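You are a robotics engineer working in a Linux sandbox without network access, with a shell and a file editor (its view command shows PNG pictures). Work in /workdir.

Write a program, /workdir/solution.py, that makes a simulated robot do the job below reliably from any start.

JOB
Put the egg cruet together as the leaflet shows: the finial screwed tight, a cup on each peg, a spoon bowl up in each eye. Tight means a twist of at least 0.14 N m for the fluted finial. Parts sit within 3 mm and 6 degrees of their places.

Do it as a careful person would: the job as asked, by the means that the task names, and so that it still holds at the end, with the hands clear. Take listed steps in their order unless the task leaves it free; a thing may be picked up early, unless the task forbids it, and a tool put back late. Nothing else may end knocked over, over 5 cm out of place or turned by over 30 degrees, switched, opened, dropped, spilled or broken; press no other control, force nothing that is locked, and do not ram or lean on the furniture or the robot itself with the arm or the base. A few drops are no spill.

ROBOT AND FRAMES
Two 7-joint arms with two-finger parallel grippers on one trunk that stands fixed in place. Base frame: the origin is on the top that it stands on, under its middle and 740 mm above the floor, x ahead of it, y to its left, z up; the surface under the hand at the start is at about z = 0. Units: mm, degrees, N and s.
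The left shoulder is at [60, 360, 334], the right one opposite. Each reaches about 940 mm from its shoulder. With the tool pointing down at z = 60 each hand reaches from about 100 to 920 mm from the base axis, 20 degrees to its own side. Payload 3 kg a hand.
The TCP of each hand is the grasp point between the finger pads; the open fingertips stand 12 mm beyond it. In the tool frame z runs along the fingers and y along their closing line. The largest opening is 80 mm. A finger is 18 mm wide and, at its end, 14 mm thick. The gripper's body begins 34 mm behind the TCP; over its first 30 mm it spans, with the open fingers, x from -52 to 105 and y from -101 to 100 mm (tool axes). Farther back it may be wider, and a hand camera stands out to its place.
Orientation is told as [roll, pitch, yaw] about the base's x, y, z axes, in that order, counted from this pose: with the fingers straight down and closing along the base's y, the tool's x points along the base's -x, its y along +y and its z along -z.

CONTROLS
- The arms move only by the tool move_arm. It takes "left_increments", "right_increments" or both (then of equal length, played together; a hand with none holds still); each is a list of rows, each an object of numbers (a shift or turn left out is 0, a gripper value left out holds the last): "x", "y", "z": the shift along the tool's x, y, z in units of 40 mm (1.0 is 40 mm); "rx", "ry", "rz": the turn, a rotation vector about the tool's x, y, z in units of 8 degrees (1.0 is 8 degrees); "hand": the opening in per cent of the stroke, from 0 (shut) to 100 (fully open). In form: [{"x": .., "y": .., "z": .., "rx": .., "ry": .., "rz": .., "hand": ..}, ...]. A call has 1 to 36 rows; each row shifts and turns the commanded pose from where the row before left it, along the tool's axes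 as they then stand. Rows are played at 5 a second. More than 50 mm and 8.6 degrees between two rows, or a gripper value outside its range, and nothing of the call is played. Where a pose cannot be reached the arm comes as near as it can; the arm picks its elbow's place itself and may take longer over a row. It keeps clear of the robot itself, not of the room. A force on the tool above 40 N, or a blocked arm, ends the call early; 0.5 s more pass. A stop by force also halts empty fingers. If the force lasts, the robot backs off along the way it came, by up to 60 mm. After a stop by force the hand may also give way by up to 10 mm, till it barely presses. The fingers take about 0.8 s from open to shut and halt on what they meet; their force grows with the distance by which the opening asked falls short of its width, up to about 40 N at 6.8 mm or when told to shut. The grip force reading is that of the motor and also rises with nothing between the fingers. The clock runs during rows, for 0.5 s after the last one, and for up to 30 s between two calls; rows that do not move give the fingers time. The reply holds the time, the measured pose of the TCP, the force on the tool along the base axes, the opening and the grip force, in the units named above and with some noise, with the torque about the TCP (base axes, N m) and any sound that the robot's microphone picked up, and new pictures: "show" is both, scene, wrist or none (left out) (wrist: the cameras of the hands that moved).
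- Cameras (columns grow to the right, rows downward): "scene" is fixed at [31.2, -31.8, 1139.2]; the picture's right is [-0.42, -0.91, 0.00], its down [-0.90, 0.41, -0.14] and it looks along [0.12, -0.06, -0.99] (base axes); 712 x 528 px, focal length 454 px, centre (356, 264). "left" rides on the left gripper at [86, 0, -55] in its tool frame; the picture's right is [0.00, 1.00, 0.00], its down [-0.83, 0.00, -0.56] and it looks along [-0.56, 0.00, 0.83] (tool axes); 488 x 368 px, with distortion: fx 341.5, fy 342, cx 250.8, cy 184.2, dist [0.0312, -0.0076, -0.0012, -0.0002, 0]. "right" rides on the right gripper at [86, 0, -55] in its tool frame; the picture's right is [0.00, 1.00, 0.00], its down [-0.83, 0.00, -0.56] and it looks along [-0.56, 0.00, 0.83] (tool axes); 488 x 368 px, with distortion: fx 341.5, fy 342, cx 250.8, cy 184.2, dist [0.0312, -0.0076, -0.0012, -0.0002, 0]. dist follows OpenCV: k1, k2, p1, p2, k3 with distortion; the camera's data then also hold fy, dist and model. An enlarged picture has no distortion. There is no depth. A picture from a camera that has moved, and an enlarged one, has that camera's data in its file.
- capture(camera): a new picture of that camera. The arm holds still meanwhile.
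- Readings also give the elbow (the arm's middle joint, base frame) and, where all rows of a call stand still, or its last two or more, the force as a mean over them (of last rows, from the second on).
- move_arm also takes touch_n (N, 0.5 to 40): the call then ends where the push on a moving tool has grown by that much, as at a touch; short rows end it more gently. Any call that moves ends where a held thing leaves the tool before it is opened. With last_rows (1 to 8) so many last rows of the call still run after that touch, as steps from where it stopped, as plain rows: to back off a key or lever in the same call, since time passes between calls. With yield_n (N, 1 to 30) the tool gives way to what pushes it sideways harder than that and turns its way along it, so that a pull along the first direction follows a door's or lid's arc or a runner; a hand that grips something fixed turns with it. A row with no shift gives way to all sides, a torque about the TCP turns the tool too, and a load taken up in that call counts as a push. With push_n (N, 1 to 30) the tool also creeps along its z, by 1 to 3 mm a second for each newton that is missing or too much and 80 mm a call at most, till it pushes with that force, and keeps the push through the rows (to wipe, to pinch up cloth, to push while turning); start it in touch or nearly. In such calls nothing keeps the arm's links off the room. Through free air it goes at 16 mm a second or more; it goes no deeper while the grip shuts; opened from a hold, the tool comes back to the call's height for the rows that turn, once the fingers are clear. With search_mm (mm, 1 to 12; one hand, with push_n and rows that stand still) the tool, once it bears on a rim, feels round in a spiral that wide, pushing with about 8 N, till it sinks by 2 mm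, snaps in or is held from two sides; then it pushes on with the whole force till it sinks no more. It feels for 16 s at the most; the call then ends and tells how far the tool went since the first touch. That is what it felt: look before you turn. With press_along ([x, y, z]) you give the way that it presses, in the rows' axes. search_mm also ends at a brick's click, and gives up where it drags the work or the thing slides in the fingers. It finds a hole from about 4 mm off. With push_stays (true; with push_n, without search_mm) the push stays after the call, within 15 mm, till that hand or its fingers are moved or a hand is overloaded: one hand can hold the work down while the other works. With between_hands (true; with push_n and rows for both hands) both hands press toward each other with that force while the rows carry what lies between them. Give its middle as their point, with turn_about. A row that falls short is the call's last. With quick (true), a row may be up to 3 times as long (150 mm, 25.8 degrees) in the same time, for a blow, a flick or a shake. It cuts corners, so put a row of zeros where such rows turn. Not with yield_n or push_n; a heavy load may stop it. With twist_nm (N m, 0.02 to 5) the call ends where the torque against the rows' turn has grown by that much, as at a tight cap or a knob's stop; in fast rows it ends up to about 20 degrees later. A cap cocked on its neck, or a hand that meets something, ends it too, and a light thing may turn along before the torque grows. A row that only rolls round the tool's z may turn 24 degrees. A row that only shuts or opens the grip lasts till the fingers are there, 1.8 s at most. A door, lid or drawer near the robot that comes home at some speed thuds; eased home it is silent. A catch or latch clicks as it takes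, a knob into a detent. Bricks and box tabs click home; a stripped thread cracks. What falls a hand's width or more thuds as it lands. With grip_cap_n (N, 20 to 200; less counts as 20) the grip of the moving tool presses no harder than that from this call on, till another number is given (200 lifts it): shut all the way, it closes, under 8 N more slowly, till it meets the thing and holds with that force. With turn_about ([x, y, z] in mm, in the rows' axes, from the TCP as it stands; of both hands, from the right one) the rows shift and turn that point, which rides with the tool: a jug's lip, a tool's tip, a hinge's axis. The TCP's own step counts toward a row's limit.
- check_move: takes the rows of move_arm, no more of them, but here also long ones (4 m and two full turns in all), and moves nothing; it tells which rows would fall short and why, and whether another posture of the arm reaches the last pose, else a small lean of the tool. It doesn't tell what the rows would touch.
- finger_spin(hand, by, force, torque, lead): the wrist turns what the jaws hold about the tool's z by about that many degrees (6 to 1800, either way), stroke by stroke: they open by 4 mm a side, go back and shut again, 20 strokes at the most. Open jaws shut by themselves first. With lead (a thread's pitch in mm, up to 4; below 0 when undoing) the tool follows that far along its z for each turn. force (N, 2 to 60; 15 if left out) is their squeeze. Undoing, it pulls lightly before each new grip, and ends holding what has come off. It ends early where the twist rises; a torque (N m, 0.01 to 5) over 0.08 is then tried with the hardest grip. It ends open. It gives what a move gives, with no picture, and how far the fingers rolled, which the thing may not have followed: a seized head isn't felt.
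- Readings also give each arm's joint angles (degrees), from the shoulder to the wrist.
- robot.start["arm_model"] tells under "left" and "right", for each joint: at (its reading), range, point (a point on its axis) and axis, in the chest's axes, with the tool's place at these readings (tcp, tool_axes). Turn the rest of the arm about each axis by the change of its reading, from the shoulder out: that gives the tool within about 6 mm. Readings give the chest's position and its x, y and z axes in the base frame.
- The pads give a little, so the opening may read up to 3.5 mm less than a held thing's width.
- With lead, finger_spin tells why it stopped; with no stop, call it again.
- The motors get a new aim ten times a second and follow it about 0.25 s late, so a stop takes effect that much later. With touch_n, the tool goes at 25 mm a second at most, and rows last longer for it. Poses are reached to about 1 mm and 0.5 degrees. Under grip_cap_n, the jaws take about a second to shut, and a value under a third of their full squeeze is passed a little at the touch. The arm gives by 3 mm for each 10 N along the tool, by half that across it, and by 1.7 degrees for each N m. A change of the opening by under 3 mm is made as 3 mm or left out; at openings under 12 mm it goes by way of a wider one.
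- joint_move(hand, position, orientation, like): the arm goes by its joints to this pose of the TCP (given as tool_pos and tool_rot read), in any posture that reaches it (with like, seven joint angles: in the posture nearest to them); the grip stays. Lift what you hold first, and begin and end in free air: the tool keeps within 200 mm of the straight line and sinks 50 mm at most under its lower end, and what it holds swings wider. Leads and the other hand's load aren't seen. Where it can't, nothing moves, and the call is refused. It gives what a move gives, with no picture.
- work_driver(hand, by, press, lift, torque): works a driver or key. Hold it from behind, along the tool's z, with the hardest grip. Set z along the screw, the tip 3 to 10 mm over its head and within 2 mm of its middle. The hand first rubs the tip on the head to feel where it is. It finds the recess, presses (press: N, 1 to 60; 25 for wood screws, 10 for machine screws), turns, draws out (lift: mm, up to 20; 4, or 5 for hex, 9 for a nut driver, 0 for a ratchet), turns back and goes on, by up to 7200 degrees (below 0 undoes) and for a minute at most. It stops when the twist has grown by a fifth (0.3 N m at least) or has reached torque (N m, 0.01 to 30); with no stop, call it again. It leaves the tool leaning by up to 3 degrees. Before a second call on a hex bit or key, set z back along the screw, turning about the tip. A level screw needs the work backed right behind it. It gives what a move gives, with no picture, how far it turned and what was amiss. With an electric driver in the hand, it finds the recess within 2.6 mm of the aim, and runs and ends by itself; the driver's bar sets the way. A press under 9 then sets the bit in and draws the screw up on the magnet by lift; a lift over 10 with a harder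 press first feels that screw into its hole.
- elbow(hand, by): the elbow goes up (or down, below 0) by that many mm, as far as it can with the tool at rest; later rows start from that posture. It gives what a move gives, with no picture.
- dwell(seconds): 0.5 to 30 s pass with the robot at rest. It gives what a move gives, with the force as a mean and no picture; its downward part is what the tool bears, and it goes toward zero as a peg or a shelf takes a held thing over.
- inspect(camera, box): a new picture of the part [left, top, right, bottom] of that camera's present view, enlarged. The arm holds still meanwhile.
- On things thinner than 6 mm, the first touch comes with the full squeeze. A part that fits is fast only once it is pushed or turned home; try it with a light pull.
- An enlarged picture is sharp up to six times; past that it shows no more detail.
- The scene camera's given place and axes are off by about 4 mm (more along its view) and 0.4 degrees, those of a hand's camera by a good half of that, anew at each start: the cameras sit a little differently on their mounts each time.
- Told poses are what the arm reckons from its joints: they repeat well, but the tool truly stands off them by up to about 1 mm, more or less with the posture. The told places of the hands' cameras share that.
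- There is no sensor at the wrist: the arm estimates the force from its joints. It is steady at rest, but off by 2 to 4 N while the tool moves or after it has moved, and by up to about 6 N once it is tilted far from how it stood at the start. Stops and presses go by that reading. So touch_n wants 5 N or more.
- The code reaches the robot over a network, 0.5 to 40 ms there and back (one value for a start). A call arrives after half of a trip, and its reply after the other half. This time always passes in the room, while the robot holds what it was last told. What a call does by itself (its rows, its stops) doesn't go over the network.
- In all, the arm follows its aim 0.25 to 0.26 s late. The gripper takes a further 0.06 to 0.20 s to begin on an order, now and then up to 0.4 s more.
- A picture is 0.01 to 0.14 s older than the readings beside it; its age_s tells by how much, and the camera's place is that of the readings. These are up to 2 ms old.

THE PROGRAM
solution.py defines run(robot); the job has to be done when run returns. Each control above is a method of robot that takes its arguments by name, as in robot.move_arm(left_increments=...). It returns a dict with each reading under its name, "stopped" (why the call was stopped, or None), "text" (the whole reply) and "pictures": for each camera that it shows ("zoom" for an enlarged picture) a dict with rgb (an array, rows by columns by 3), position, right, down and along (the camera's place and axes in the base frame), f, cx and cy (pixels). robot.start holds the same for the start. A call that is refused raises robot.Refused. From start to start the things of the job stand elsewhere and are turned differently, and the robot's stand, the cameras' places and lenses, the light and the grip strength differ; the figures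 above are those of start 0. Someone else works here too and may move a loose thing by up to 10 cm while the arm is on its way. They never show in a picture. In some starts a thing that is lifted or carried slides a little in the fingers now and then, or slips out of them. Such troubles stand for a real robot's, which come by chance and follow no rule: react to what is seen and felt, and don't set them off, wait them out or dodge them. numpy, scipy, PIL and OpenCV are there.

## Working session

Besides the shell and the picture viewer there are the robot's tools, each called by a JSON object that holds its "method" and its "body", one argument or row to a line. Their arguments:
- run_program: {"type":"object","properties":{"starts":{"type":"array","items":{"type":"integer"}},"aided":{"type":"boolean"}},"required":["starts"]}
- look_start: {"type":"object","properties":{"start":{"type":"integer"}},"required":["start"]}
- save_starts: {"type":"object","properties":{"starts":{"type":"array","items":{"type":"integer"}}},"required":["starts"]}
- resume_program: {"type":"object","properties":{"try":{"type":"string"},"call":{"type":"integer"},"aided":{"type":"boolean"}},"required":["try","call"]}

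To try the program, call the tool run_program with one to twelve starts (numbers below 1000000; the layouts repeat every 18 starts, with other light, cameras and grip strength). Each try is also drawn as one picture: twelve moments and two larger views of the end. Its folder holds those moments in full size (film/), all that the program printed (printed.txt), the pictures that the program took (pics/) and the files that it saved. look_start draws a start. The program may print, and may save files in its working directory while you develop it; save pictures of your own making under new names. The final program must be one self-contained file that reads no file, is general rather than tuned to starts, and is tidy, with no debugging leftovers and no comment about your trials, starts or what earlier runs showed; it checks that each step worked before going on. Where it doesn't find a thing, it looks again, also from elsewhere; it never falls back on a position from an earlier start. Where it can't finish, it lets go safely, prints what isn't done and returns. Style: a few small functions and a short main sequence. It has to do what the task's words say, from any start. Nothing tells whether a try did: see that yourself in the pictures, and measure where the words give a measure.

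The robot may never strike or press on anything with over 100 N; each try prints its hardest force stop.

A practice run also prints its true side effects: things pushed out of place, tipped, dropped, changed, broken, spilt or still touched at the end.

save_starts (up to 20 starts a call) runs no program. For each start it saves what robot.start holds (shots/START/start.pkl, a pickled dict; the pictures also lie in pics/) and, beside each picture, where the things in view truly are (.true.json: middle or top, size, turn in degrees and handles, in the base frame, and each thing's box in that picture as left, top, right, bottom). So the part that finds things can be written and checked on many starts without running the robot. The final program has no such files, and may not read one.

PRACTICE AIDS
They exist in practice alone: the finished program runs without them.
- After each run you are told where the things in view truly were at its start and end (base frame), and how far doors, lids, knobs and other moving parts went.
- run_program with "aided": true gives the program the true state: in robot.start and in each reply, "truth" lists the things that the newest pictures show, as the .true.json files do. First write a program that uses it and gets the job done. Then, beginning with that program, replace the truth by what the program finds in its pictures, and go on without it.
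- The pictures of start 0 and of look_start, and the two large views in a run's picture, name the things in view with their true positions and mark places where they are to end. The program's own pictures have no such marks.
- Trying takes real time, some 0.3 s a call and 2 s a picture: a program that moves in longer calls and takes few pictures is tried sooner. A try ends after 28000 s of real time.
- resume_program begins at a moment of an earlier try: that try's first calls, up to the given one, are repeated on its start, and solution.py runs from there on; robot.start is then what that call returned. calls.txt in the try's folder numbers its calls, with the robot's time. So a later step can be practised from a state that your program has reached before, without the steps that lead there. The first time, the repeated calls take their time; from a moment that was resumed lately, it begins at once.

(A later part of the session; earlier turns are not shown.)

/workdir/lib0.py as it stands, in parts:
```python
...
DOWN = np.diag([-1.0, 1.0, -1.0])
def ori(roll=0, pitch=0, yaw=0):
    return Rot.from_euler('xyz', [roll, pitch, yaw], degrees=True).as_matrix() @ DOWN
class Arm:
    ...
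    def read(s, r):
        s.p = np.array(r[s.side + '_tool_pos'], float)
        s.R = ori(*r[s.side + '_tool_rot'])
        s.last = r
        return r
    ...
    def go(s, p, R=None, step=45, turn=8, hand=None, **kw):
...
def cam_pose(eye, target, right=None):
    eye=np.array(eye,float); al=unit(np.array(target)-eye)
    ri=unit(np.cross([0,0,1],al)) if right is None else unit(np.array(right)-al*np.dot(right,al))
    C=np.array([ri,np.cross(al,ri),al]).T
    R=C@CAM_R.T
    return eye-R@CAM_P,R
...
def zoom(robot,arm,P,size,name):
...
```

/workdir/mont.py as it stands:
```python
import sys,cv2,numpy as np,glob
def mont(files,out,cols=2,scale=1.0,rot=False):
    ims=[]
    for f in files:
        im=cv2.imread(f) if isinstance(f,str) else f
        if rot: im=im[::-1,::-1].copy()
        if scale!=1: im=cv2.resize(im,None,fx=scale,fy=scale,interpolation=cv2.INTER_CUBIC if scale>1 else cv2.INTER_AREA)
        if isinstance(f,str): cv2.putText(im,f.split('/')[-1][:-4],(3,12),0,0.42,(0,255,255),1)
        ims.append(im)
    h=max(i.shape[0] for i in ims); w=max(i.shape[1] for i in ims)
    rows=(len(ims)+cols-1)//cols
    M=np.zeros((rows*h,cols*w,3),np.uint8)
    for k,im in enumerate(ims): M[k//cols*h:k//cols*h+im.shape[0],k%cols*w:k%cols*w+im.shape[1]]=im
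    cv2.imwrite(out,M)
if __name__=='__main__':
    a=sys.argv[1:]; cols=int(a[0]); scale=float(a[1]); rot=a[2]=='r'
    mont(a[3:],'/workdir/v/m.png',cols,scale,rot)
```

View /workdir/v/m.png

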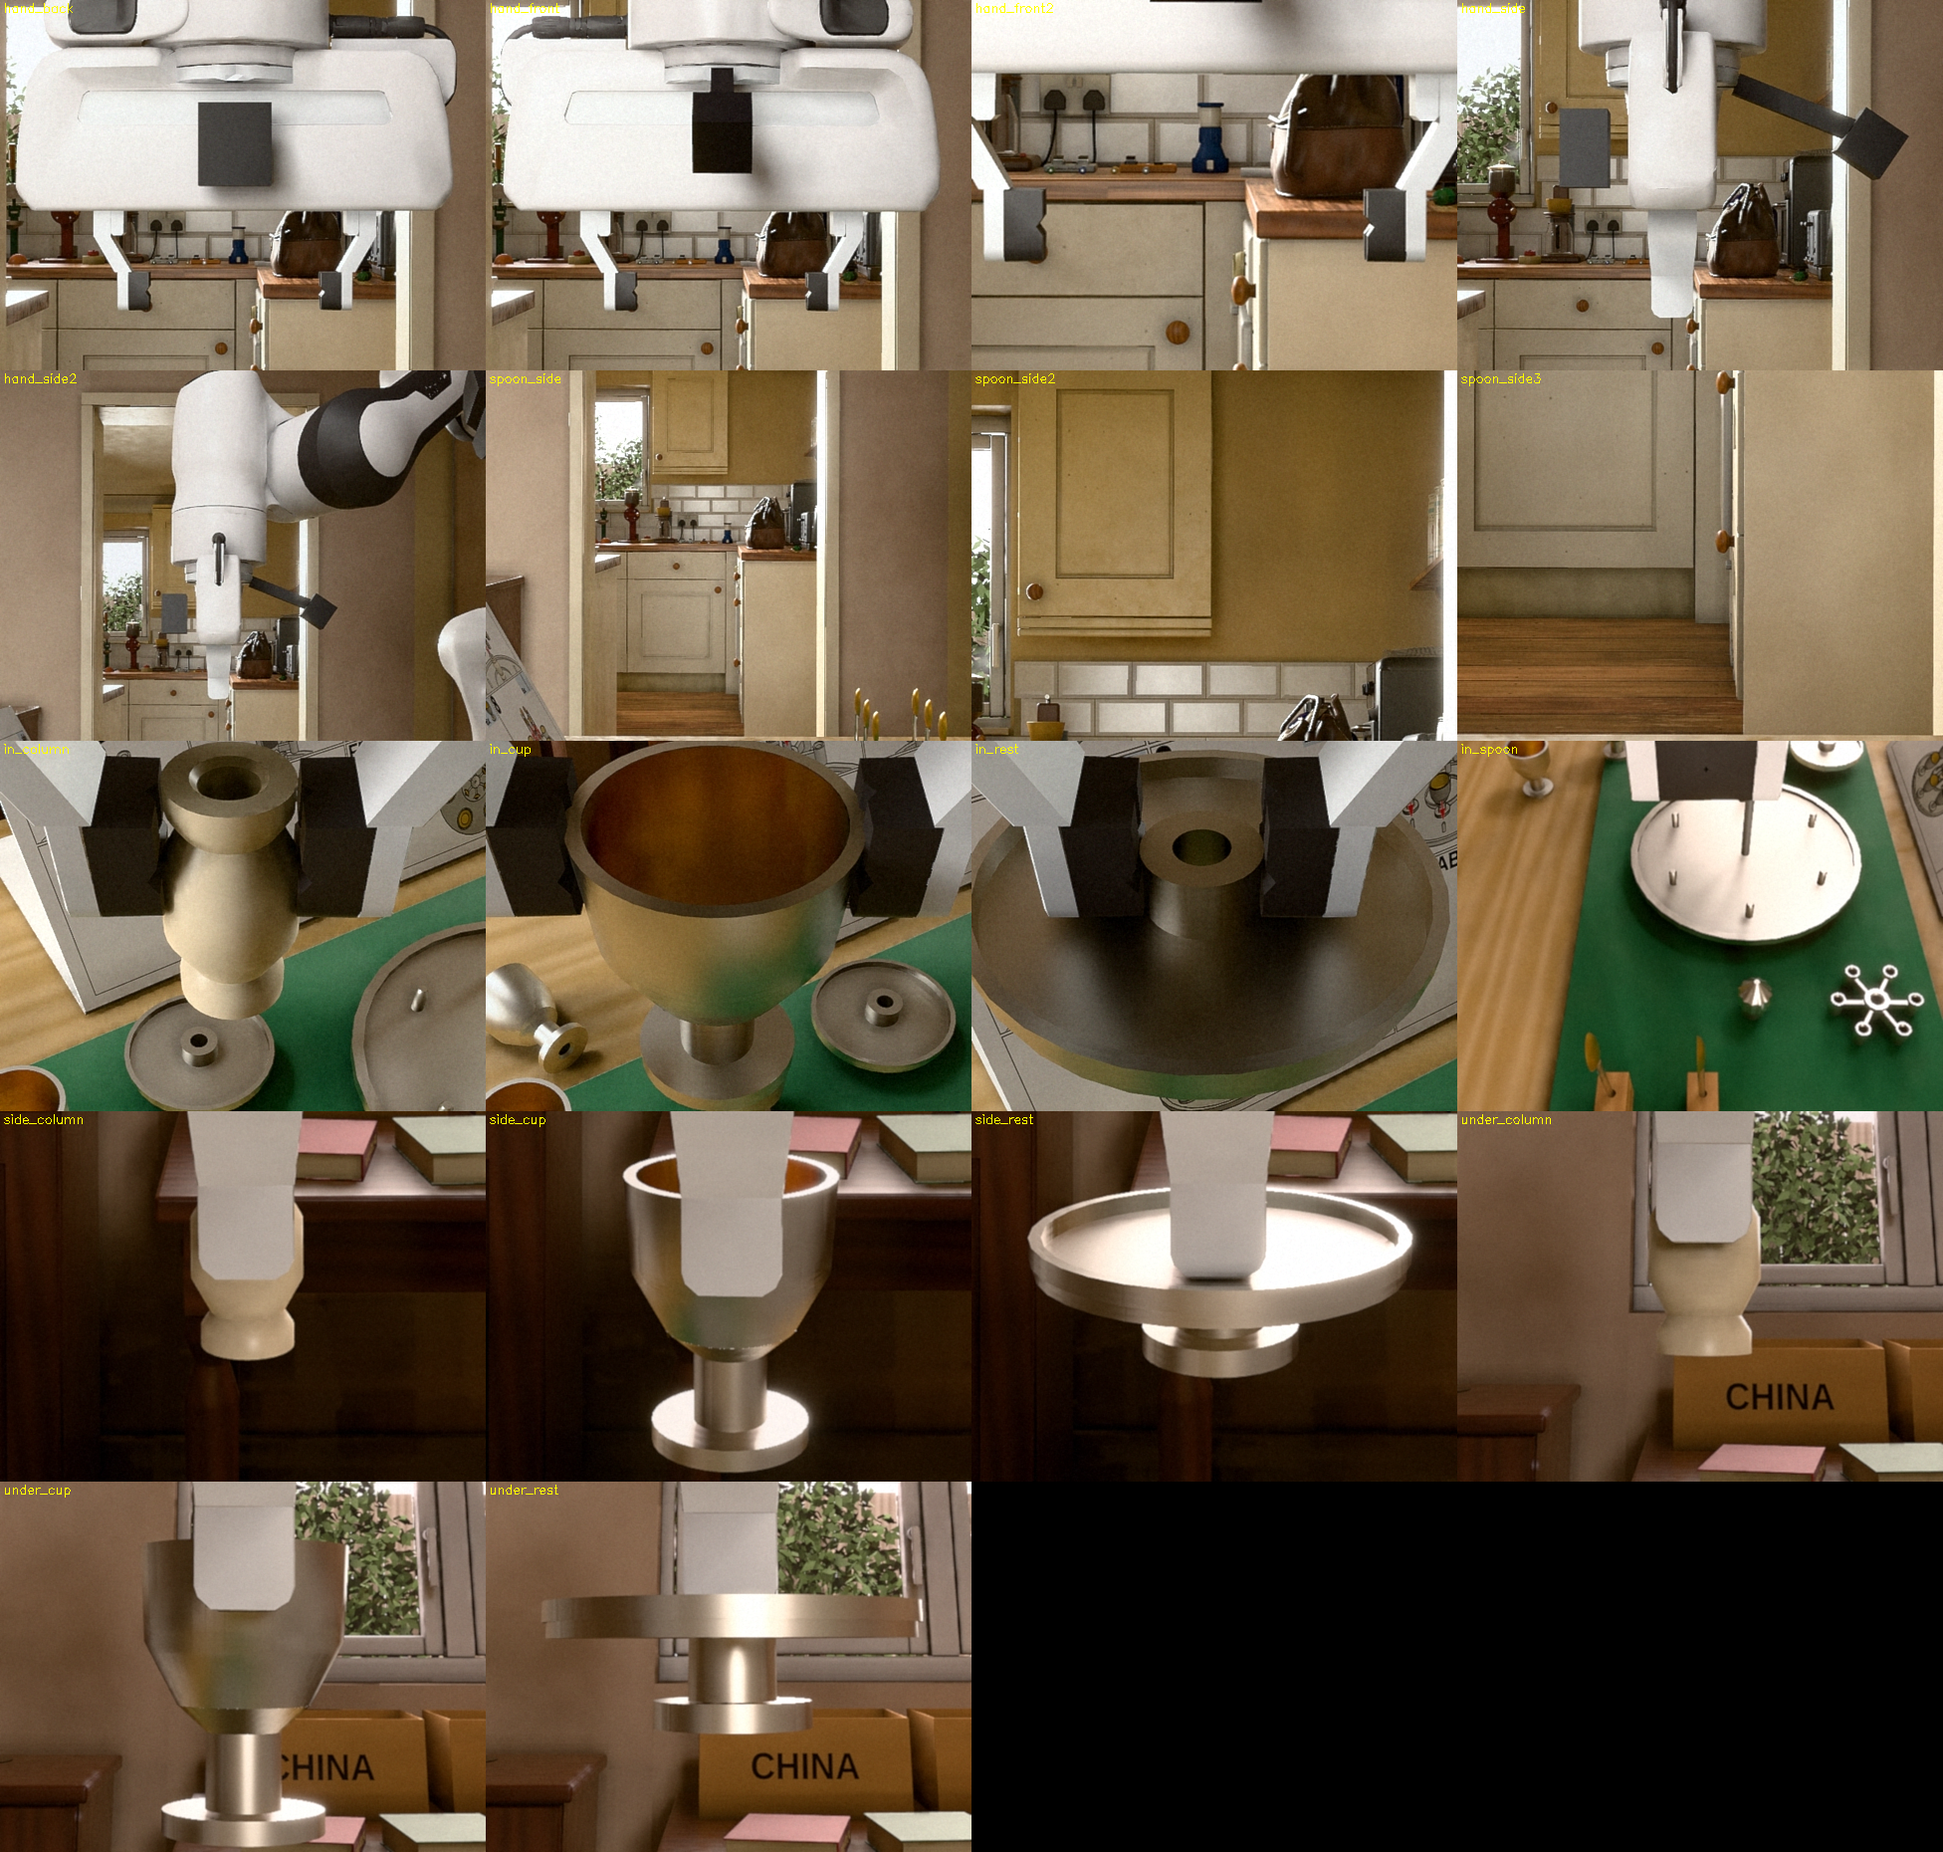

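```bash
cd /workdir; cat > kin.py <<'EOF'
import numpy as np, pickle
from scipy.spatial.transform import Rotation as Rot
from lib0 import ori
class Kin:
    def __init__(s,start,side):
        m=start['arm_model'][side]; c=np.array(start['chest position'])
        s.q0=np.radians(m['at']); s.lo,s.hi=np.radians(m['range']).T
        s.pt=np.array(m['point'])+c; s.ax=np.array(m['axis']); s.ax/=np.linalg.norm(s.ax,axis=1)[:,None]
        s.tcp=np.array(m['tcp'])+c; s.R=np.array(m['tool_axes']).T
    def fk(s,q):
        q=np.atleast_2d(q); n=len(q)
        R=np.tile(np.eye(3),(n,1,1)); t=np.zeros((n,3)); P=[];A=[]
        for i in range(7):
            P.append(R@s.pt[i]+t); A.append(R@s.ax[i])
            Ri=Rot.from_rotvec((q[:,i]-s.q0[i])[:,None]*s.ax[i]).as_matrix()
            t=t+np.einsum('nij,nj->ni',R,s.pt[i]-Ri@s.pt[i]); R=R@Ri
        return R@s.tcp+t,R@s.R,np.stack(P,1),np.stack(A,1)
    def ik(s,q,p,R,it=60,m=0.03):
        q=np.atleast_2d(q).copy()
        for _ in range(it):
            x,X,P,A=s.fk(q)
            e=np.hstack([(p-x)/300,Rot.from_matrix(R@X.transpose(0,2,1)).as_rotvec()])
            J=np.concatenate([np.cross(A,x[:,None]-P)/300,A],2).transpose(0,2,1)
            def step(J): return np.einsum('nji,nj->ni',J,np.linalg.solve(J@J.transpose(0,2,1)+1e-3*np.eye(6),e[...,None])[...,0])
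            d=step(J); blk=((q<=s.lo+m+1e-6)&(d<0))|((q>=s.hi-m-1e-6)&(d>0))
            d=step(J*~blk[:,None,:])
            d*=np.minimum(1,0.4/(np.abs(d).max(1)+1e-9))[:,None]
            q=np.clip(q+d,s.lo+m,s.hi-m)
        return q,np.linalg.norm(e,axis=1)*300
if __name__=='__main__':
    np.set_printoptions(precision=0,suppress=True,linewidth=200)
    st=pickle.load(open('shots/0/start.pkl','rb'))
    rng=np.random.default_rng(0)
    for side,p,o in [('right',[254,-365,110],(0,0,90)),('right',[254,-365,110],(0,0,-90)),('right',[254,-415,110],(0,0,90)),('right',[254,-465,110],(0,0,90)),('right',[314,-315,110],(0,0,90)),('left',[97,234,14],(0,0,0)),('right',[97,234,14],(0,0,0)),('left',[245,356,55],(0,0,0)),('left',[120,245,50],(0,0,0))]:
        k=Kin(st,side)
        q,e=k.ik(rng.uniform(k.lo,k.hi,(300,7)),np.array(p,float),ori(*o))
        q=q[e<1]; mg=np.degrees(np.minimum(q-k.lo,k.hi-q).min(1))
        print(side,p,o,len(q))
        for i in np.argsort(-mg)[:40:8]:
            x,X,P,A=k.fk(q[i]); print('   ',np.degrees(q[i]),round(mg[i]),'elbow',P[0,3],'wrist',P[0,4])
EOF
python3 kin.py
cat lib0.py > solution.py; cat >> solution.py <<'EOF'
def chk(a,p,R):
    rows=a.rows(a.cp,a.cR,np.array(p,float),R,step=300,turn=60)
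    r=a.robot.check_move(**{a.side+'_increments':rows}); print('CHECK',a.side,p,{k:v for k,v in r.items()})
def run(robot):
    L, R = Arm(robot, 'left'), Arm(robot, 'right')
    L.go([450, 400, 380], ori())
    R.go([400, -365, 300], ori(0,0,90))
    chk(R,[314,-365,110],ori(0,0,90)); chk(R,[254,-365,110],ori(0,0,90)); chk(R,[350,-365,110],ori(0,0,90))
    r=R.go([314,-365,160]); print(r['text'])
    r=R.read(robot.elbow(hand='right',by=-200)); print(r['text']); R.cp,R.cR=R.p,R.R
    r=R.go([254,-365,160]); print(r['text'])
    r=R.read(robot.elbow(hand='right',by=-100)); print(r['text']); R.cp,R.cR=R.p,R.R
    r=R.go([254,-365,160]); print(r['text'])
    r=R.go([355,-120,250]); print(r['text'])
    r=R.go([355,-120,250],ori(0,0,0)); print(r['text'])
EOF
```

```text
right [254, -365, 110] (0, 0, 90) 45
    [ -88.  -11.   75.  164. -149.  -22.   48.] 10 elbow [ 138. -316.  648.] wrist [ 319. -424.  317.]
    [ -90.   22.  105.  168.  129.  -27. -206.] 3 elbow [ 139. -456.  636.] wrist [ 292. -286.  317.]
    [  97.    6. -106.  163. -162.  -20.   64.] 2 elbow [ 137. -337.  651.] wrist [ 333. -403.  317.]
    [ 79.  -6. -74. 163. 162. -20. 112.] 2 elbow [ 135. -386.  651.] wrist [ 335. -332.  317.]
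    [ -91.   21.  106.  168.  130.  -26. -207.] 2 elbow [ 138. -452.  638.] wrist [ 294. -287.  317.]
right [254, -365, 110] (0, 0, -90) 55
    [ -86.   -9.   75.  164. -154.  -21. -126.] 10 elbow [ 137. -325.  649.] wrist [ 325. -417.  317.]
    [ -92.  -20.   74.  168. -131.  -26. -155.] 6 elbow [ 143. -274.  638.] wrist [ 291. -445.  317.]
    [ -83.   -6.   74.  163. -162.  -20. -116.] 2 elbow [ 137. -337.  651.] wrist [ 333. -404.  317.]
    [ -95.  -27.   76.  170. -121.  -31. -166.] 2 elbow [ 149. -242.  625.] wrist [ 276. -450.  317.]
    [-101.    6.  106.  163.  162.  -20.  -68.] 2 elbow [ 136. -386.  651.] wrist [ 335. -332.  317.]
right [254, -415, 110] (0, 0, 90) 49
    [  73.   10.  -99.  163. -152.  -22.   37.] 11 elbow [ 150. -343.  648.] wrist [ 307. -485.  317.]
    [  74.    7.  -98.  161. -160.  -21.   48.] 4 elbow [ 146. -356.  649.] wrist [ 319. -474.  317.]
    [  75.    6.  -97.  161. -162.  -20.   51.] 2 elbow [ 145. -359.  649.] wrist [ 322. -471.  317.]
    [-105.   -6.   83.  161. -162.  -20.   51.] 2 elbow [ 145. -359.  649.] wrist [ 322. -471.  317.]
    [ 74.  -6. -83. 161. 162. -20.  98.] 2 elbow [ 132. -406.  649.] wrist [ 341. -403.  317.]
right [254, -465, 110] (0, 0, 90) 47
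    [  49.   12.  -88.  160. -147.  -23.   20.] 10 elbow [ 168. -361.  642.] wrist [ 284. -547.  317.]
    [  79.   -8. -100.  158.  159.  -22.   89.] 5 elbow [ 129. -432.  645.] wrist [ 342. -467.  317.]
    [  81.   -7. -102.  158.  160.  -22.   87.] 4 elbow [ 130. -430.  645.] wrist [ 342. -470.  317.]
    [  82.   -7. -104.  158.  162.  -22.   85.] 2 elbow [ 131. -428.  646.] wrist [ 342. -473.  317.]
    [  82.   -7. -105.  158.  162.  -21.   84.] 2 elbow [ 131. -427.  646.] wrist [ 341. -474.  317.]
right [314, -315, 110] (0, 0, 90) 20
    [  66.   13.  -64.  152. -152.  -25.   67.] 8 elbow [ 170. -295.  635.] wrist [ 395. -350.  317.]
    [  80.   24.  -83.  156. -129.  -31.   41.] 2 elbow [ 164. -240.  619.] wrist [ 372. -381.  317.]
    [ 123.  -20. -100.  155.  135.  -29. -207.] 2 elbow [ 194. -420.  626.] wrist [ 354. -237.  317.]
left [97, 234, 14] (0, 0, 0) 125
    [ 97.  17.  -8. 170. 160.   7. -71.] 4 elbow [ 51. 188. 612.] wrist [ 68. 151. 221.]
    [108.  17. -14. 171. 152.   9. -58.] 3 elbow [ 25. 191. 612.] wrist [ 50. 160. 221.]
    [  53.   17.    7.  169. -162.    7. -138.] 2 elbow [156. 216. 611.] wrist [163. 176. 221.]
    [-150.  -18. -161.  172. -148.   10. -164.] 2 elbow [195. 252. 611.] wrist [182. 210. 221.]
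    [118.  18. -19. 172. 148.  11. -48.] 2 elbow [  4. 196. 611.] wrist [ 39. 168. 221.]
right [97, 234, 14] (0, 0, 0) 114
    [111.  42. -23. 113.  31.  30.  66.] 53 elbow [ -5. -97. 516.] wrist [ 61. 154. 221.]
    [100.  40. -12. 114.  17.  28.  75.] 44 elbow [ 32. -96. 525.] wrist [ 74. 149. 221.]
    [ 93.  39.  -6. 115.   9.  27.  80.] 39 elbow [ 54. -97. 527.] wrist [ 82. 147. 221.]
    [-44. -58. 129. 110.  64.  47.  48.] 35 elbow [-109. -109.  457.] wrist [ 38. 168. 221.]
    [ 83.  39.   3. 115.  -4.  26.  89.] 30 elbow [ 87. -99. 528.] wrist [ 96. 146. 221.]
left [245, 356, 55] (0, 0, 0) 98
    [  -8.   10.   21.  164.  154.   -8. -142.] 10 elbow [193. 350. 632.] wrist [315. 302. 262.]
    [-20.   8.  43. 171. 122.  -6. -99.] 3 elbow [176. 342. 639.] wrist [259. 269. 262.]
    [   8.   10.  -14.  163. -162.   -8. -205.] 2 elbow [195. 362. 631.] wrist [325. 393. 262.]
    [-21.   7.  45. 172. 117.  -6. -93.] 2 elbow [172. 340. 640.] wrist [250. 268. 262.]
    [-21.   7.  45. 172. 117.  -6. -93.] 2 elbow [172. 340. 640.] wrist [250. 268. 262.]
left [120, 245, 50] (0, 0, 0) 44
    [  55.    7.   -4.  172. -162.   -2. -148.] 2 elbow [133. 267. 639.] wrist [195. 198. 257.]
    [  55.    7.   -4.  172. -162.   -2. -147.] 2 elbow [133. 267. 639.] wrist [194. 197. 257.]
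    [ 71.   6.   4. 172. 160.  -1. -84.] 2 elbow [ 91. 247. 639.] wrist [111. 158. 257.]
    [  53.    6.   -4.  172. -159.   -1. -152.] 2 elbow [135. 270. 639.] wrist [198. 204. 257.]
    [  53.    6.   -4.  172. -159.   -1. -152.] 2 elbow [135. 270. 639.] wrist [198. 204. 257.]
```

{"method": "run_program", "body": {
  "starts": [0]
}}

```text
start 0: the program ran to its end; ended at 18 s after 12 calls; force stops 0; side effects: none; picture: runs/005_start0/film.png
truly, at the start (base frame, mm): spoon rest middle [450.0, 40.0, 24.0], turned -90.0 degrees; cream column middle [356.0, 79.0, 29.0], turned 113.0 degrees; spoon carrier middle [442.0, -339.0, 17.0], turned -66.0 degrees; black collar middle [97.0, 234.0, 7.0], turned -72.0 degrees; plated egg cup middle [273.0, 243.0, 36.0], turned 65.0 degrees; egg spoon middle [254.0, -365.0, 65.0], turned -90.0 degrees; plated egg cup middle [130.0, 158.0, 27.0], turned 52.0 degrees; egg spoon middle [254.0, -415.0, 65.0], turned -90.0 degrees; plated egg cup middle [438.0, 218.0, 36.0], turned -117.0 degrees; egg spoon middle [254.0, -465.0, 65.0], turned -90.0 degrees; plated egg cup middle [546.0, 272.0, 19.0], turned 4.0 degrees; egg spoon middle [314.0, -366.0, 65.0], turned -90.0 degrees; plated egg cup middle [481.0, 121.0, 36.0], turned 83.0 degrees; egg spoon middle [314.0, -415.0, 65.0], turned -90.0 degrees; plated egg cup middle [364.0, 200.0, 36.0], turned 132.0 degrees; egg spoon middle [314.0, -465.0, 65.0], turned -90.0 degrees
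truly, at the end (base frame, mm): spoon rest middle [450.0, 40.0, 24.0], turned -90.0 degrees; cream column middle [356.0, 79.0, 29.0], turned 113.0 degrees; spoon carrier middle [442.0, -339.0, 17.0], turned -66.0 degrees; black collar middle [97.0, 234.0, 7.0], turned -72.0 degrees; plated egg cup middle [273.0, 243.0, 36.0], turned 65.0 degrees; egg spoon middle [254.0, -365.0, 65.0], turned -90.0 degrees; plated egg cup middle [130.0, 158.0, 27.0], turned 52.0 degrees; egg spoon middle [254.0, -415.0, 65.0], turned -90.0 degrees; plated egg cup middle [438.0, 218.0, 36.0], turned -117.0 degrees; egg spoon middle [254.0, -465.0, 65.0], turned -90.0 degrees; plated egg cup middle [546.0, 272.0, 19.0], turned 4.0 degrees; egg spoon middle [314.0, -366.0, 65.0], turned -90.0 degrees; plated egg cup middle [481.0, 121.0, 36.0], turned 83.0 degrees; egg spoon middle [314.0, -415.0, 65.0], turned -90.0 degrees; plated egg cup middle [364.0, 200.0, 36.0], turned 132.0 degrees; egg spoon middle [314.0, -465.0, 65.0], turned -90.0 degrees
0.9, 0.5]
left_ft_torque: [-0.14, -0.11, 0.03]
left_finger_gap: 80.0
left_finger_force: 0.1
left_joint angles: [7.9, -30.0, -11.9, 140.6, -6.3, 69.1, -0.2]
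left_elbow: [-25.0, 389.0, 648.1]
right_tool_pos: [326.6, -365.5, 181.1]
right_tool_rot: [-0.1, -0.1, 90.1]
right_ft_force: [0.3, 0.9, -1.4]
right_ft_torque: [-0.01, -0.08, -0.08]
right_finger_gap: 80.0
right_finger_force: 0.0
right_joint angles: [44.5, -59.3, -61.9, 173.9, -58.9, 62.2, -51.7]
right_elbow: [-69.0, -588.2, 528.9]
right hand out of reach, approached as far as the arm can: row 1 (row 1: the arm would meet the robot's body; short by 38.0 mm and 0.0 degrees)
right joints allow a turn about the tool's z of: [170.0, -10.0]
chest position: [-0.2, 0.0, 334.1]
chest axes: [[1.0, 0.0, 0.0], [0.0, 1.0, 0.0], [0.0, 0.0, 1.0]]
right go [ 355. -120.  250.] -> [ 427.7 -121.   271.1] [-0.1, -0.2, 90.1] t 14.1 None [0.8, 0.3, -0.8] 80.0
time: 14.1
left_tool_pos: [450.9, 399.4, 380.4]
left_tool_rot: [0.0, 0.0, 0.0]
left_ft_force: [-0.3, -1.1, 0.9]
left_ft_torque: [-0.05, 0.0, 0.13]
left_finger_gap: 80.0
left_finger_force: 0.1
left_joint angles: [7.9, -30.0, -11.9, 140.6, -6.3, 69.1, -0.2]
left_elbow: [-25.0, 389.0, 648.1]
right_tool_pos: [427.7, -121.0, 271.1]
right_tool_rot: [-0.1, -0.2, 90.1]
right_ft_force: [0.8, 0.3, -0.8]
right_ft_torque: [0.01, 0.1, -0.03]
right_finger_gap: 80.0
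right_finger_force: 0.1
right_joint angles: [96.4, -29.5, -61.4, 142.5, -31.1, 56.7, -33.5]
right_elbow: [144.9, -473.1, 628.0]
right joints allow a turn about the tool's z of: [170.0, -200.0]
chest position: [-0.2, 0.0, 334.1]
chest axes: [[1.0, 0.0, 0.0], [0.0, 1.0, 0.0], [0.0, 0.0, 1.0]]
right go [ 355. -120.  250.] -> [ 428.6 -120.4  270.9] [0.0, 0.0, -0.2] t 17.8 None [1.0, 0.7, 0.2] 80.0
time: 17.8
left_tool_pos: [450.9, 399.6, 380.5]
left_tool_rot: [0.0, 0.0, 0.0]
left_ft_force: [-0.2, -0.9, 1.1]
left_ft_torque: [-0.06, -0.02, 0.13]
left_finger_gap: 80.0
left_finger_force: 0.0
left_joint angles: [7.9, -30.1, -11.9, 140.6, -6.3, 69.1, -0.2]
left_elbow: [-25.0, 389.0, 648.1]
right_tool_pos: [428.6, -120.4, 270.9]
right_tool_rot: [0.0, 0.0, -0.2]
right_ft_force: [1.0, 0.7, 0.2]
right_ft_torque: [0.0, 0.16, -0.07]
right_finger_gap: 80.0
right_finger_force: 0.1
right_joint angles: [78.9, -19.6, -45.2, 143.2, -17.6, 52.2, 46.7]
right_elbow: [108.2, -422.0, 650.9]
right joints allow a turn about the tool's z of: [80.0, -290.0]
chest position: [-0.2, 0.0, 334.1]
chest axes: [[1.0, 0.0, 0.0], [0.0, 1.0, 0.0], [0.0, 0.0, 1.0]]
```

```bash
cd /workdir; grep -v -E "^left_|chest|ft_|finger_|^time" runs/005_start0/printed.txt | head -40 | cut -c1-900
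```

```text
left go [450. 400. 380.] -> [450.9 399.7 380.5] [0.0, 0.0, 0.0] t 3.1 None [-0.2, 0.2, 0.5] 80.0
right go [ 400. -365.  300.] -> [ 399.6 -365.1  300. ] [-0.1, -0.1, 90.3] t 6.0 None [1.4, -0.7, 0.0] 80.0
CHECK right [314, -365, 110] {'stopped': None, 'text': "right hand would fall short: row 1 (row 1: the arm would meet the robot's body; short by 26.0 mm and 0.0 degrees; another posture of the arm reaches the last pose)", 'right hand would fall short': "row 1 (row 1: the arm would meet the robot's body; short by 26.0 mm and 0.0 degrees; another posture of the arm reaches the last pose)", 'pictures': {}}
CHECK right [254, -365, 110] {'stopped': None, 'text': "right hand would fall short: row 1 (row 1: the arm would meet the robot's body; short by 108.0 mm and 0.0 degrees; no clear posture reaches the last pose from here; it does with the tool turned by [-11.0, 11.0, 0.0] degrees about the base axes)", 'right hand would fall short': "row 1 (row 1: the arm would meet the robot's body; short by 108.0 mm and 0.0 degrees; no clear posture reaches the last pose from here; it does with the tool turned by [-11.0, 11.0, 0.0] degrees about the base axes)", 'pictures': {}}
CHECK right [350, -365, 110] {'stopped': None, 'text': 'every row is in reach', 'every row is in reach': '', 'pictures': {}}
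right go [ 314. -365.  160.] -> [ 326.5 -365.3  181. ] [-0.1, -0.1, 90.1] t 8.3 None [0.4, 0.9, -1.2] 80.0
right_tool_pos: [326.5, -365.3, 181.0]
right_tool_rot: [-0.1, -0.1, 90.1]
right_joint angles: [44.5, -59.3, -61.9, 173.9, -59.0, 62.2, -51.7]
right_elbow: [-69.1, -589.0, 528.9]
right hand out of reach, approached as far as the arm can: row 4 (row 4: the arm would meet the robot's body; short by 24.0 mm and 0.0 degrees)
right joints allow a turn about the tool's z of: [170.0, -10.0]
right_tool_pos: [326.6, -365.6, 181.1]
right_tool_rot: [-0.1, -0.1, 90.1]
right_joint angles: [44.5, -59.3, -61.9, 173.9, -58.9, 62.2, -51.7]
right_elbow: [-69.0, -588.2, 528.9]
right hand out of reach, approached as far as the arm can: row 1
right go [ 254. -365.  160.] -> [ 326.6 -365.5  181.1] [-0.1, -0.1, 90.1] t 9.9 None [0.4, 0.8, -1.5] 80.0
right_tool_pos: [326.6, -365.5, 181.1]
right_tool_rot: [-0.1, -0.1, 90.1]
right_joint angles: [44.5, -59.3, -61.9, 173.9, -58.9, 62.2, -51.7]
right_elbow: [-69.0, -588.2, 528.9]
right hand out of reach, approached as far as the arm can: row 1 (row 1: the arm would meet the robot's body; short by 38.0 mm and 0.0 degrees)
right joints allow a turn about the tool's z of: [170.0, -10.0]
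right_tool_pos: [326.6, -365.5, 181.1]
right_tool_rot: [-0.1, -0.1, 90.1]
right_joint angles: [44.5, -59.3, -61.9, 173.9, -58.9, 62.2, -51.7]
right_elbow: [-69.0, -588.2, 528.9]
right hand out of reach, approached as far as the arm can: row 1
right go [ 254. -365.  160.] -> [ 326.6 -365.5  181.1] [-0.1, -0.1, 90.1] t 11.4 None [0.3, 0.9, -1.4] 80.0
right_tool_pos: [326.6, -365.5, 181.1]
right_tool_rot: [-0.1, -0.1, 90.1]
right_joint angles: [44.5, -59.3, -61.9, 173.9, -58.9, 62.2, -51.7]
right_elbow: [-69.0, -588.2, 528.9]
right hand out of reach, approached as far as the arm can: row 1 (row 1: the arm would meet the robot's body; short by 38.0 mm and 0.0 degrees)
right joints allow a turn about the tool's z of: [170.0, -10.0]
right go [ 355. -120.  250.] -> [ 427.7 -121.   271.1] [-0.1, -0.2, 90.1] t 14.1 None [0.8, 0.3, -0.8] 80.0
right_tool_pos: [427.7, -121.0, 271.1]
right_tool_rot: [-0.1, -0.2, 90.1]
right_joint angles: [96.4, -29.5, -61.4, 142.5, -31.1, 56.7, -33.5]
```

View /workdir/runs/005_start0/film.png

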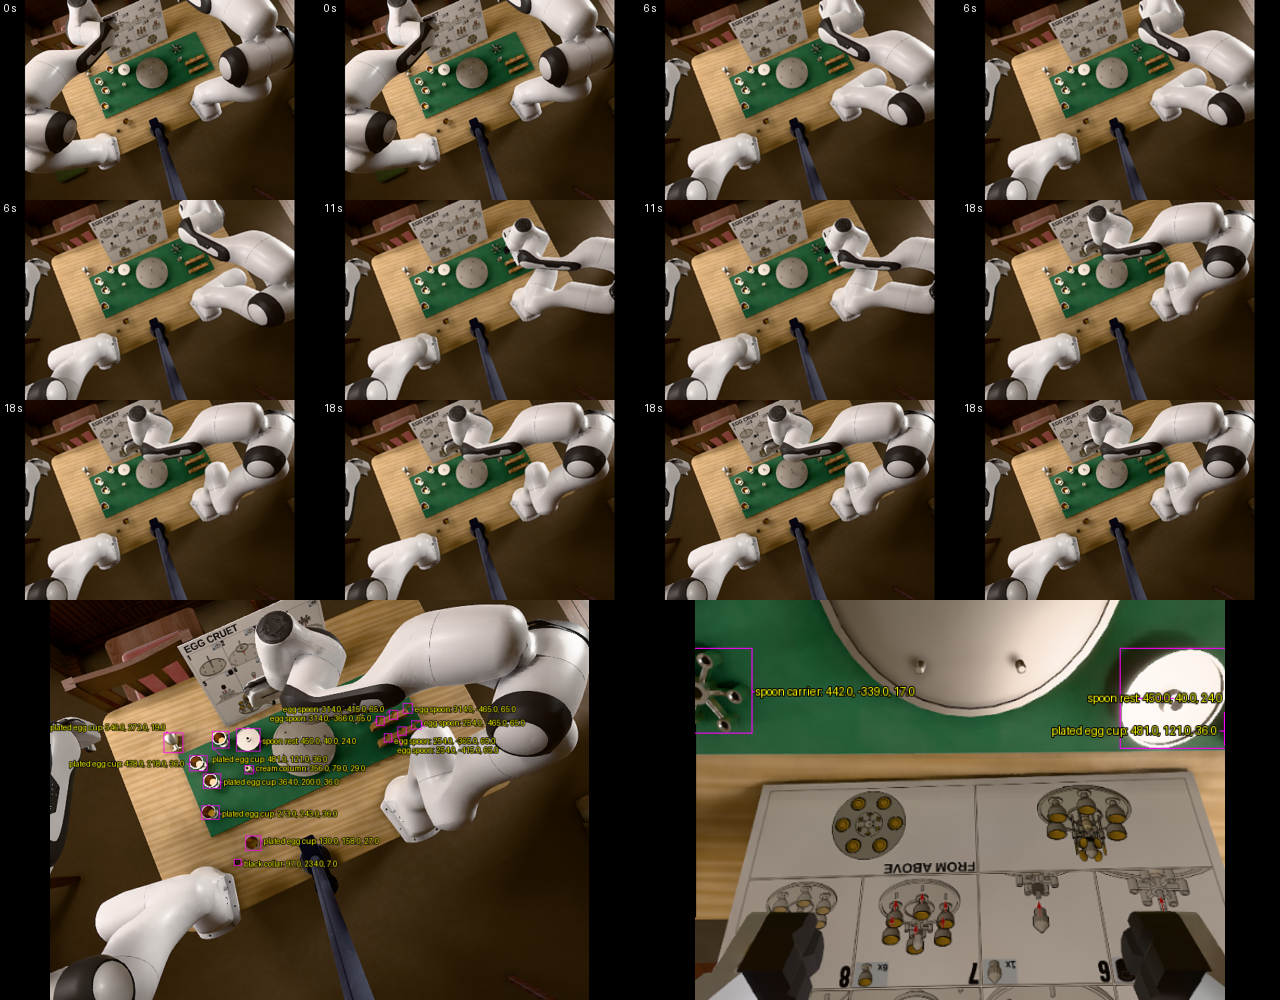

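```bash
cd /workdir
python3 -c "
import pickle,numpy as np
from lib0 import ori
np.set_printoptions(precision=3,suppress=True,linewidth=200)
for s in range(18):
    d=pickle.load(open(f'shots/{s}/start.pkl','rb'))
    for h in ['left','right'][s%2:s%2+1]:
        p=d['pictures'][h]; R=ori(*d[h+'_tool_rot'])
        print(s,h,(R.T@(p['position']-d[h+'_tool_pos'])).round(1),R.T@p['along'],R.T@p['right'],p['f'],p['fy'],p['cx'],p['cy'],p['dist'],p['rgb'].shape,p['model'])
"
cat lib0.py kin.py | grep -v "^from lib0" | sed '/^if __name__/,$d' > solution.py; cat >> solution.py <<'EOF'
def settle(a): a.read(a.robot.dwell(seconds=1)); a.cp,a.cR=a.p,a.R
def grip(a,h,**kw):
    r=a.read(a.robot.move_arm(**{a.side+'_increments':[{'hand':h}]*3},**kw)); print('grip',h,r[a.side+'_finger_gap'],r[a.side+'_finger_force'],r['time'])
def jm(a,p,R):
    k=Kin(a.robot.start,a.side); p=np.array(p,float); sg=1 if a.side=='right' else -1
    az=np.arctan2(p[1]+sg*360,p[0]-60)
    q,e=k.ik(np.array([[sg*az,0,0,2.3,0,0.8,q7] for q7 in (-2.5,-0.8,1)]),p,R)
    mg=np.minimum(q-k.lo,k.hi-q).min(1); i=np.argmin(e-mg)
    try:
        r=a.read(a.robot.joint_move(hand=a.side,position=p.tolist(),orientation=Rot.from_matrix(R@DOWN).as_euler('xyz',degrees=True).tolist(),like=np.degrees(q[i]).tolist()))
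        print('JM',a.side,p.round(),a.p,'e',e[i].round(1),np.degrees(q[i]).round(),r[a.side+'_joint angles'],r['time'],r['stopped'],r['text'].split('\n')[-3][:200])
    except a.robot.Refused as ex: print('REFUSED',a.side,p.round(),e[i],np.degrees(q[i]).round(),ex)
    settle(a)
def run(robot):
    L, R = Arm(robot, 'left'), Arm(robot, 'right')
    jm(R,[250,-680,400],ori(0,0,-60))
    jm(L,[450,350,300],ori())
    S=np.array([355,80,0])
    n=0
    for p,o in [([355,80,260],(0,34,0)),([330,80,200],(0,0,0)),([355,100,220],(0,10,-90)),([355,60,220],(0,10,90)),([380,80,220],(0,10,-170))]:
        jm(L,p,ori(*o)); zoom(robot,L,S+[0,0,60],230,f'c{n}_stand'); zoom(robot,L,S+[0,0,125],45,f'c{n}_rod'); n+=1
    jm(L,*cam_pose([284,-10,125],[284,-200,90]))
    zoom(robot,L,[314,-166,100],50,'s_spoon'); zoom(robot,L,[284,-166,65],130,'s_spoons')
    jm(L,[450,350,300],ori())
    jm(R,*cam_pose([450,-166,130],[314,-166,95]))
    zoom(robot,R,[314,-166,100],50,'s_spoon_far')
    jm(R,*cam_pose([314,-215,260],[314,-215,0],[0,1,0]))
    zoom(robot,R,[314,-215,105],30,'s_spoon_top')
    # does joint_move see the leaflet?
    jm(R,[620,-300,150],ori()); jm(L,[250,680,400],ori(0,0,60)); jm(R,[560,420,150],ori())
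    jm(R,[250,-680,400],ori(0,0,-60))
    for name,p,op in [('column',[321,215,42],60),('rest',[450,240,43],45),('cup',[426,317,62],80),('carrier',[466,-106,22],99)]:
        jm(L,[p[0],p[1],250],ori(0,0,14 if name=='carrier' else -30)); o=L.cR; L.go([p[0],p[1],100],hand=op); settle(L); L.go(p); grip(L,0,grip_cap_n=20); L.go([p[0],p[1],250]); settle(L)
        jm(L,[450,50,350],ori(0,-45,-90))
        jm(R,*cam_pose([450,-190,250],L.p+L.R[:,2]*20)); zoom(robot,R,L.p+L.R[:,2]*20,70,'under_'+name)
        jm(R,[250,-680,400],ori(0,0,-60))
        jm(L,[p[0],p[1],250],o); L.go(np.array(p)+[0,0,15]);  L.go(p,touch_n=8); grip(L,op); L.go([p[0],p[1],250])
EOF
```

```text
0 left [ 85.4   0.5 -54.6] [-0.563  0.001  0.827] [ 0.     1.    -0.001] 341.5 342.0 250.8 184.2 [ 0.031 -0.008 -0.001 -0.     0.   ] (368, 488, 3) radial
1 right [ 85.6   0.6 -55.5] [-0.562 -0.001  0.827] [-0.001  1.    -0.   ] 341.5 342.0 250.8 184.2 [ 0.031 -0.008 -0.001 -0.     0.   ] (368, 488, 3) radial
2 left [ 85.5   0.6 -54.1] [-0.562 -0.002  0.827] [-0.     1.     0.003] 341.5 342.0 250.8 184.2 [ 0.031 -0.008 -0.001 -0.     0.   ] (368, 488, 3) radial
3 right [ 85.7   0.6 -55.3] [-0.563  0.001  0.826] [ 0.     1.    -0.001] 341.5 342.0 250.8 184.2 [ 0.031 -0.008 -0.001 -0.     0.   ] (368, 488, 3) radial
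4 left [ 85.1  -0.2 -54. ] [-0.563  0.     0.827] [-0.001  1.    -0.001] 341.5 342.0 250.8 184.2 [ 0.031 -0.008 -0.001 -0.     0.   ] (368, 488, 3) radial
5 right [ 84.9   0.3 -55.7] [-0.562  0.     0.827] [0.002 1.    0.001] 341.5 342.0 250.8 184.2 [ 0.031 -0.008 -0.001 -0.     0.   ] (368, 488, 3) radial
6 left [ 85.5  -0.3 -54.4] [-0.562  0.     0.827] [ 0.  1. -0.] 341.5 342.0 250.8 184.2 [ 0.031 -0.008 -0.001 -0.     0.   ] (368, 488, 3) radial
7 right [ 85.4  -0.3 -55.4] [-0.561  0.     0.828] [-0.001  1.    -0.001] 341.5 342.0 250.8 184.2 [ 0.031 -0.008 -0.001 -0.     0.   ] (368, 488, 3) radial
8 left [ 85.1  -0.1 -54.2] [-0.562 -0.002  0.827] [0.001 1.    0.003] 341.5 342.0 250.8 184.2 [ 0.031 -0.008 -0.001 -0.     0.   ] (368, 488, 3) radial
9 right [ 86.5  -0.2 -55.3] [-0.563 -0.001  0.827] [-0.001  1.     0.   ] 341.5 342.0 250.8 184.2 [ 0.031 -0.008 -0.001 -0.     0.   ] (368, 488, 3) radial
10 left [ 85.7   1.  -54.5] [-0.563 -0.     0.826] [-0.  1.  0.] 341.5 342.0 250.8 184.2 [ 0.031 -0.008 -0.001 -0.     0.   ] (368, 488, 3) radial
11 right [ 86.4  -0.1 -55.2] [-0.563  0.     0.827] [0.001 1.    0.   ] 341.5 342.0 250.8 184.2 [ 0.031 -0.008 -0.001 -0.     0.   ] (368, 488, 3) radial
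12 left [ 86.   -0.5 -54.3] [-0.56   0.001  0.829] [ 0.     1.    -0.001] 341.5 342.0 250.8 184.2 [ 0.031 -0.008 -0.001 -0.     0.   ] (368, 488, 3) radial
13 right [ 86.6  -0.2 -55.1] [-0.562  0.001  0.827] [ 0.     1.    -0.001] 341.5 342.0 250.8 184.2 [ 0.031 -0.008 -0.001 -0.     0.   ] (368, 488, 3) radial
14 left [ 85.3  -0.1 -54.4] [-0.563  0.001  0.826] [ 0.001  1.    -0.   ] 341.5 342.0 250.8 184.2 [ 0.031 -0.008 -0.001 -0.     0.   ] (368, 488, 3) radial
15 right [ 86.1   0.6 -55.6] [-0.562 -0.002  0.827] [-0.001  1.     0.002] 341.5 342.0 250.8 184.2 [ 0.031 -0.008 -0.001 -0.     0.   ] (368, 488, 3) radial
16 left [ 85.1  -0.1 -54.3] [-0.561  0.     0.828] [-0.     1.    -0.001] 341.5 342.0 250.8 184.2 [ 0.031 -0.008 -0.001 -0.     0.   ] (368, 488, 3) radial
17 right [ 86.3  -0.2 -54.9] [-0.563 -0.001  0.827] [-0.001  1.     0.   ] 341.5 342.0 250.8 184.2 [ 0.031 -0.008 -0.001 -0.     0.   ] (368, 488, 3) radial
```

{"method": "run_program", "body": {
  "starts": [15]
}}

```text
start 15: the program ran to its end; ended at 227 s after 128 calls; force stops 0; side effects: none; picture: runs/006_start15/film.png
truly, at the start (base frame, mm): spoon rest middle [450.0, 240.0, 24.0], turned -90.0 degrees; cream column middle [321.0, 215.0, 29.0], turned -36.0 degrees; spoon carrier middle [466.0, -106.0, 17.0], turned -76.0 degrees; black collar middle [115.0, 207.0, 7.0], turned -137.0 degrees; plated egg cup middle [258.0, 522.0, 18.0], turned -4.0 degrees; egg spoon middle [254.0, -165.0, 65.0], turned -90.0 degrees; plated egg cup middle [231.0, 312.0, 36.0], turned 177.0 degrees; egg spoon middle [254.0, -215.0, 65.0], turned -90.0 degrees; plated egg cup middle [318.0, 306.0, 36.0], turned -93.0 degrees; egg spoon middle [254.0, -265.0, 65.0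], turned -90.0 degrees; plated egg cup middle [497.0, 525.0, 19.0], turned 90.0 degrees; egg spoon middle [314.0, -166.0, 65.0], turned -90.0 degrees; plated egg cup middle [426.0, 317.0, 36.0], turned -163.0 degrees; egg spoon middle [314.0, -215.0, 65.0], turned -90.0 degrees; plated egg cup middle [471.0, 408.0, 36.0], turned -177.0 degrees; egg spoon middle [314.0, -265.0, 65.0], turned -90.0 degrees
truly, at the end (base frame, mm): spoon rest middle [448.0, 241.0, 24.0], turned -90.0 degrees; cream column middle [320.0, 214.0, 29.0], turned -35.0 degrees; spoon carrier middle [467.0, -107.0, 17.0], turned -76.0 degrees; black collar middle [115.0, 207.0, 7.0], turned -137.0 degrees; egg spoon middle [254.0, -165.0, 65.0], turned -90.0 degrees; egg spoon middle [254.0, -215.0, 65.0], turned -90.0 degrees; plated egg cup middle [318.0, 306.0, 36.0], turned -93.0 degrees; egg spoon middle [254.0, -265.0, 65.0], turned -90.0 degrees; plated egg cup middle [497.0, 525.0, 19.0], turned 90.0 degrees; egg spoon middle [314.0, -166.0, 65.0], turned -90.0 degrees; plated egg cup middle [425.0, 317.0, 36.0], turned -163.0 degrees; egg spoon middle [314.0, -215.0, 65.0], turned -90.0 degrees; plated egg cup middle [471.0, 408.0, 36.0], turned -177.0 degrees; egg spoon middle [314.0, -265.0, 65.0], turned -90.0 degrees; fluted finial middle [375.0, -111.0, 22.0], turned 30.0 degrees; cruet leaflet middle [626.0, 109.0, 133.0], turned -90.0 degrees
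 -117.  321.] [ 449.8 -116.5  320.7] e 0.0 [  23.  -12.  -13.  150.   87.   71. -136.] [21.1, -12.2, -10.8, 149.8, 86.8, 71.3, -136.0] 163.5 None right_elbow: [76.9, -370.0, 659.8]
JM right [ 250. -680.  400.] [ 249.7 -679.9  400. ] e 0.0 [-74. -35.  12. 141.   7.  73.  -6.] [-70.8, -34.5, 9.5, 141.2, 5.6, 72.7, -4.4] 168.9 None right_elbow: [36.0, -250.1, 641.0]
JM left [426. 317. 250.] [425.5 317.2 250.1] e 0.0 [ -1. -25.   9. 157.   5.  48. -27.] [-1.4, -25.3, 8.5, 157.4, 4.9, 47.7, -27.1] 172.8 None right_elbow: [36.0, -250.1, 641.0]
left go [426. 317.  77.] -> [425.9 317.2  77. ] [-0.1, -0.1, -30.1] t 175.8 None [-0.5, -0.1, 0.7] 42.8
left go [426. 317.  62.] -> [425.5 317.8  61.5] [-0.1, 0.0, -30.0] t 176.9 None [-0.8, -0.2, -0.9] 42.8
grip 80 63.8 0.1 178.4
left go [426. 317. 250.] -> [425.4 316.6 249.9] [-0.1, -0.1, -30.1] t 180.0 None [0.6, -0.7, -1.2] 63.8
JM left [ 466. -106.  250.] [ 465.5 -106.3  249.7] e 0.0 [ 54.  17.  -5. 109.   2.  54.  62.] [52.5, 16.7, -3.8, 108.8, 1.4, 54.6, 62.0] 182.8 None right_elbow: [36.0, -250.1, 641.0]
left go [ 466. -106.  100.] -> [ 466.4 -106.4  100.1] [-0.1, 0.1, 13.9] t 185.6 None [0.7, -0.4, -0.2] 79.8
left go [ 466. -106.   22.] -> [ 465.9 -105.4   22.3] [-0.1, 0.2, 13.9] t 188.1 None [1.0, -0.4, -0.2] 79.8
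grip 0 37.8 20.8 194.0
left go [ 466. -106.  250.] -> [ 465.9 -105.5  250.7] [0.0, 0.2, 13.9] t 195.9 None [0.2, -1.3, -0.9] 37.8
JM left [450.  50. 350.] [449.8  50.1 350.4] e 0.0 [ 34. -17.  -4. 142.  58.  45. -99.] [34.7, -17.0, -4.5, 142.1, 57.3, 44.8, -98.6] 201.9 None right_elbow: [36.0, -250.1, 641.0]
JM right [ 450. -117.  321.] [ 450.3 -116.8  321. ] e 0.0 [  23.  -12.  -13.  150.   87.   71. -136.] [21.5, -12.0, -11.3, 149.7, 86.8, 71.6, -136.3] 207.2 None right_elbow: [78.0, -370.0, 660.0]
JM right [ 250. -680.  400.] [ 249.8 -680.3  400.5] e 0.0 [-74. -35.  12. 141.   7.  73.  -6.] [-70.3, -34.2, 9.2, 140.9, 5.3, 73.0, -4.2] 212.6 None right_elbow: [34.8, -251.1, 641.0]
JM left [ 466. -106.  250.] [ 465.5 -106.   249.8] e 0.0 [ 54.  17.  -5. 109.   2.  55.  62.] [56.0, 16.8, -7.5, 108.8, 2.5, 54.7, 61.2] 218.6 None right_elbow: [34.9, -252.1, 641.1]
left go [ 466. -106.   37.] -> [ 466.9 -107.1   37.4] [-0.2, 0.1, 13.8] t 221.6 None [-0.6, -0.5, 0.2] 37.5
left go [ 466. -106.   22.] -> [ 466.3 -106.7   22.1] [-0.1, 0.1, 13.8] t 222.8 None [-1.2, -0.9, 0.3] 37.5
grip 99 79.0 0.2 224.3
left go [ 466. -106.  250.] -> [ 466.9 -106.   249.2] [-0.1, 0.2, 13.8] t 226.8 None [-0.1, -0.8, -0.8] 79.0
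```

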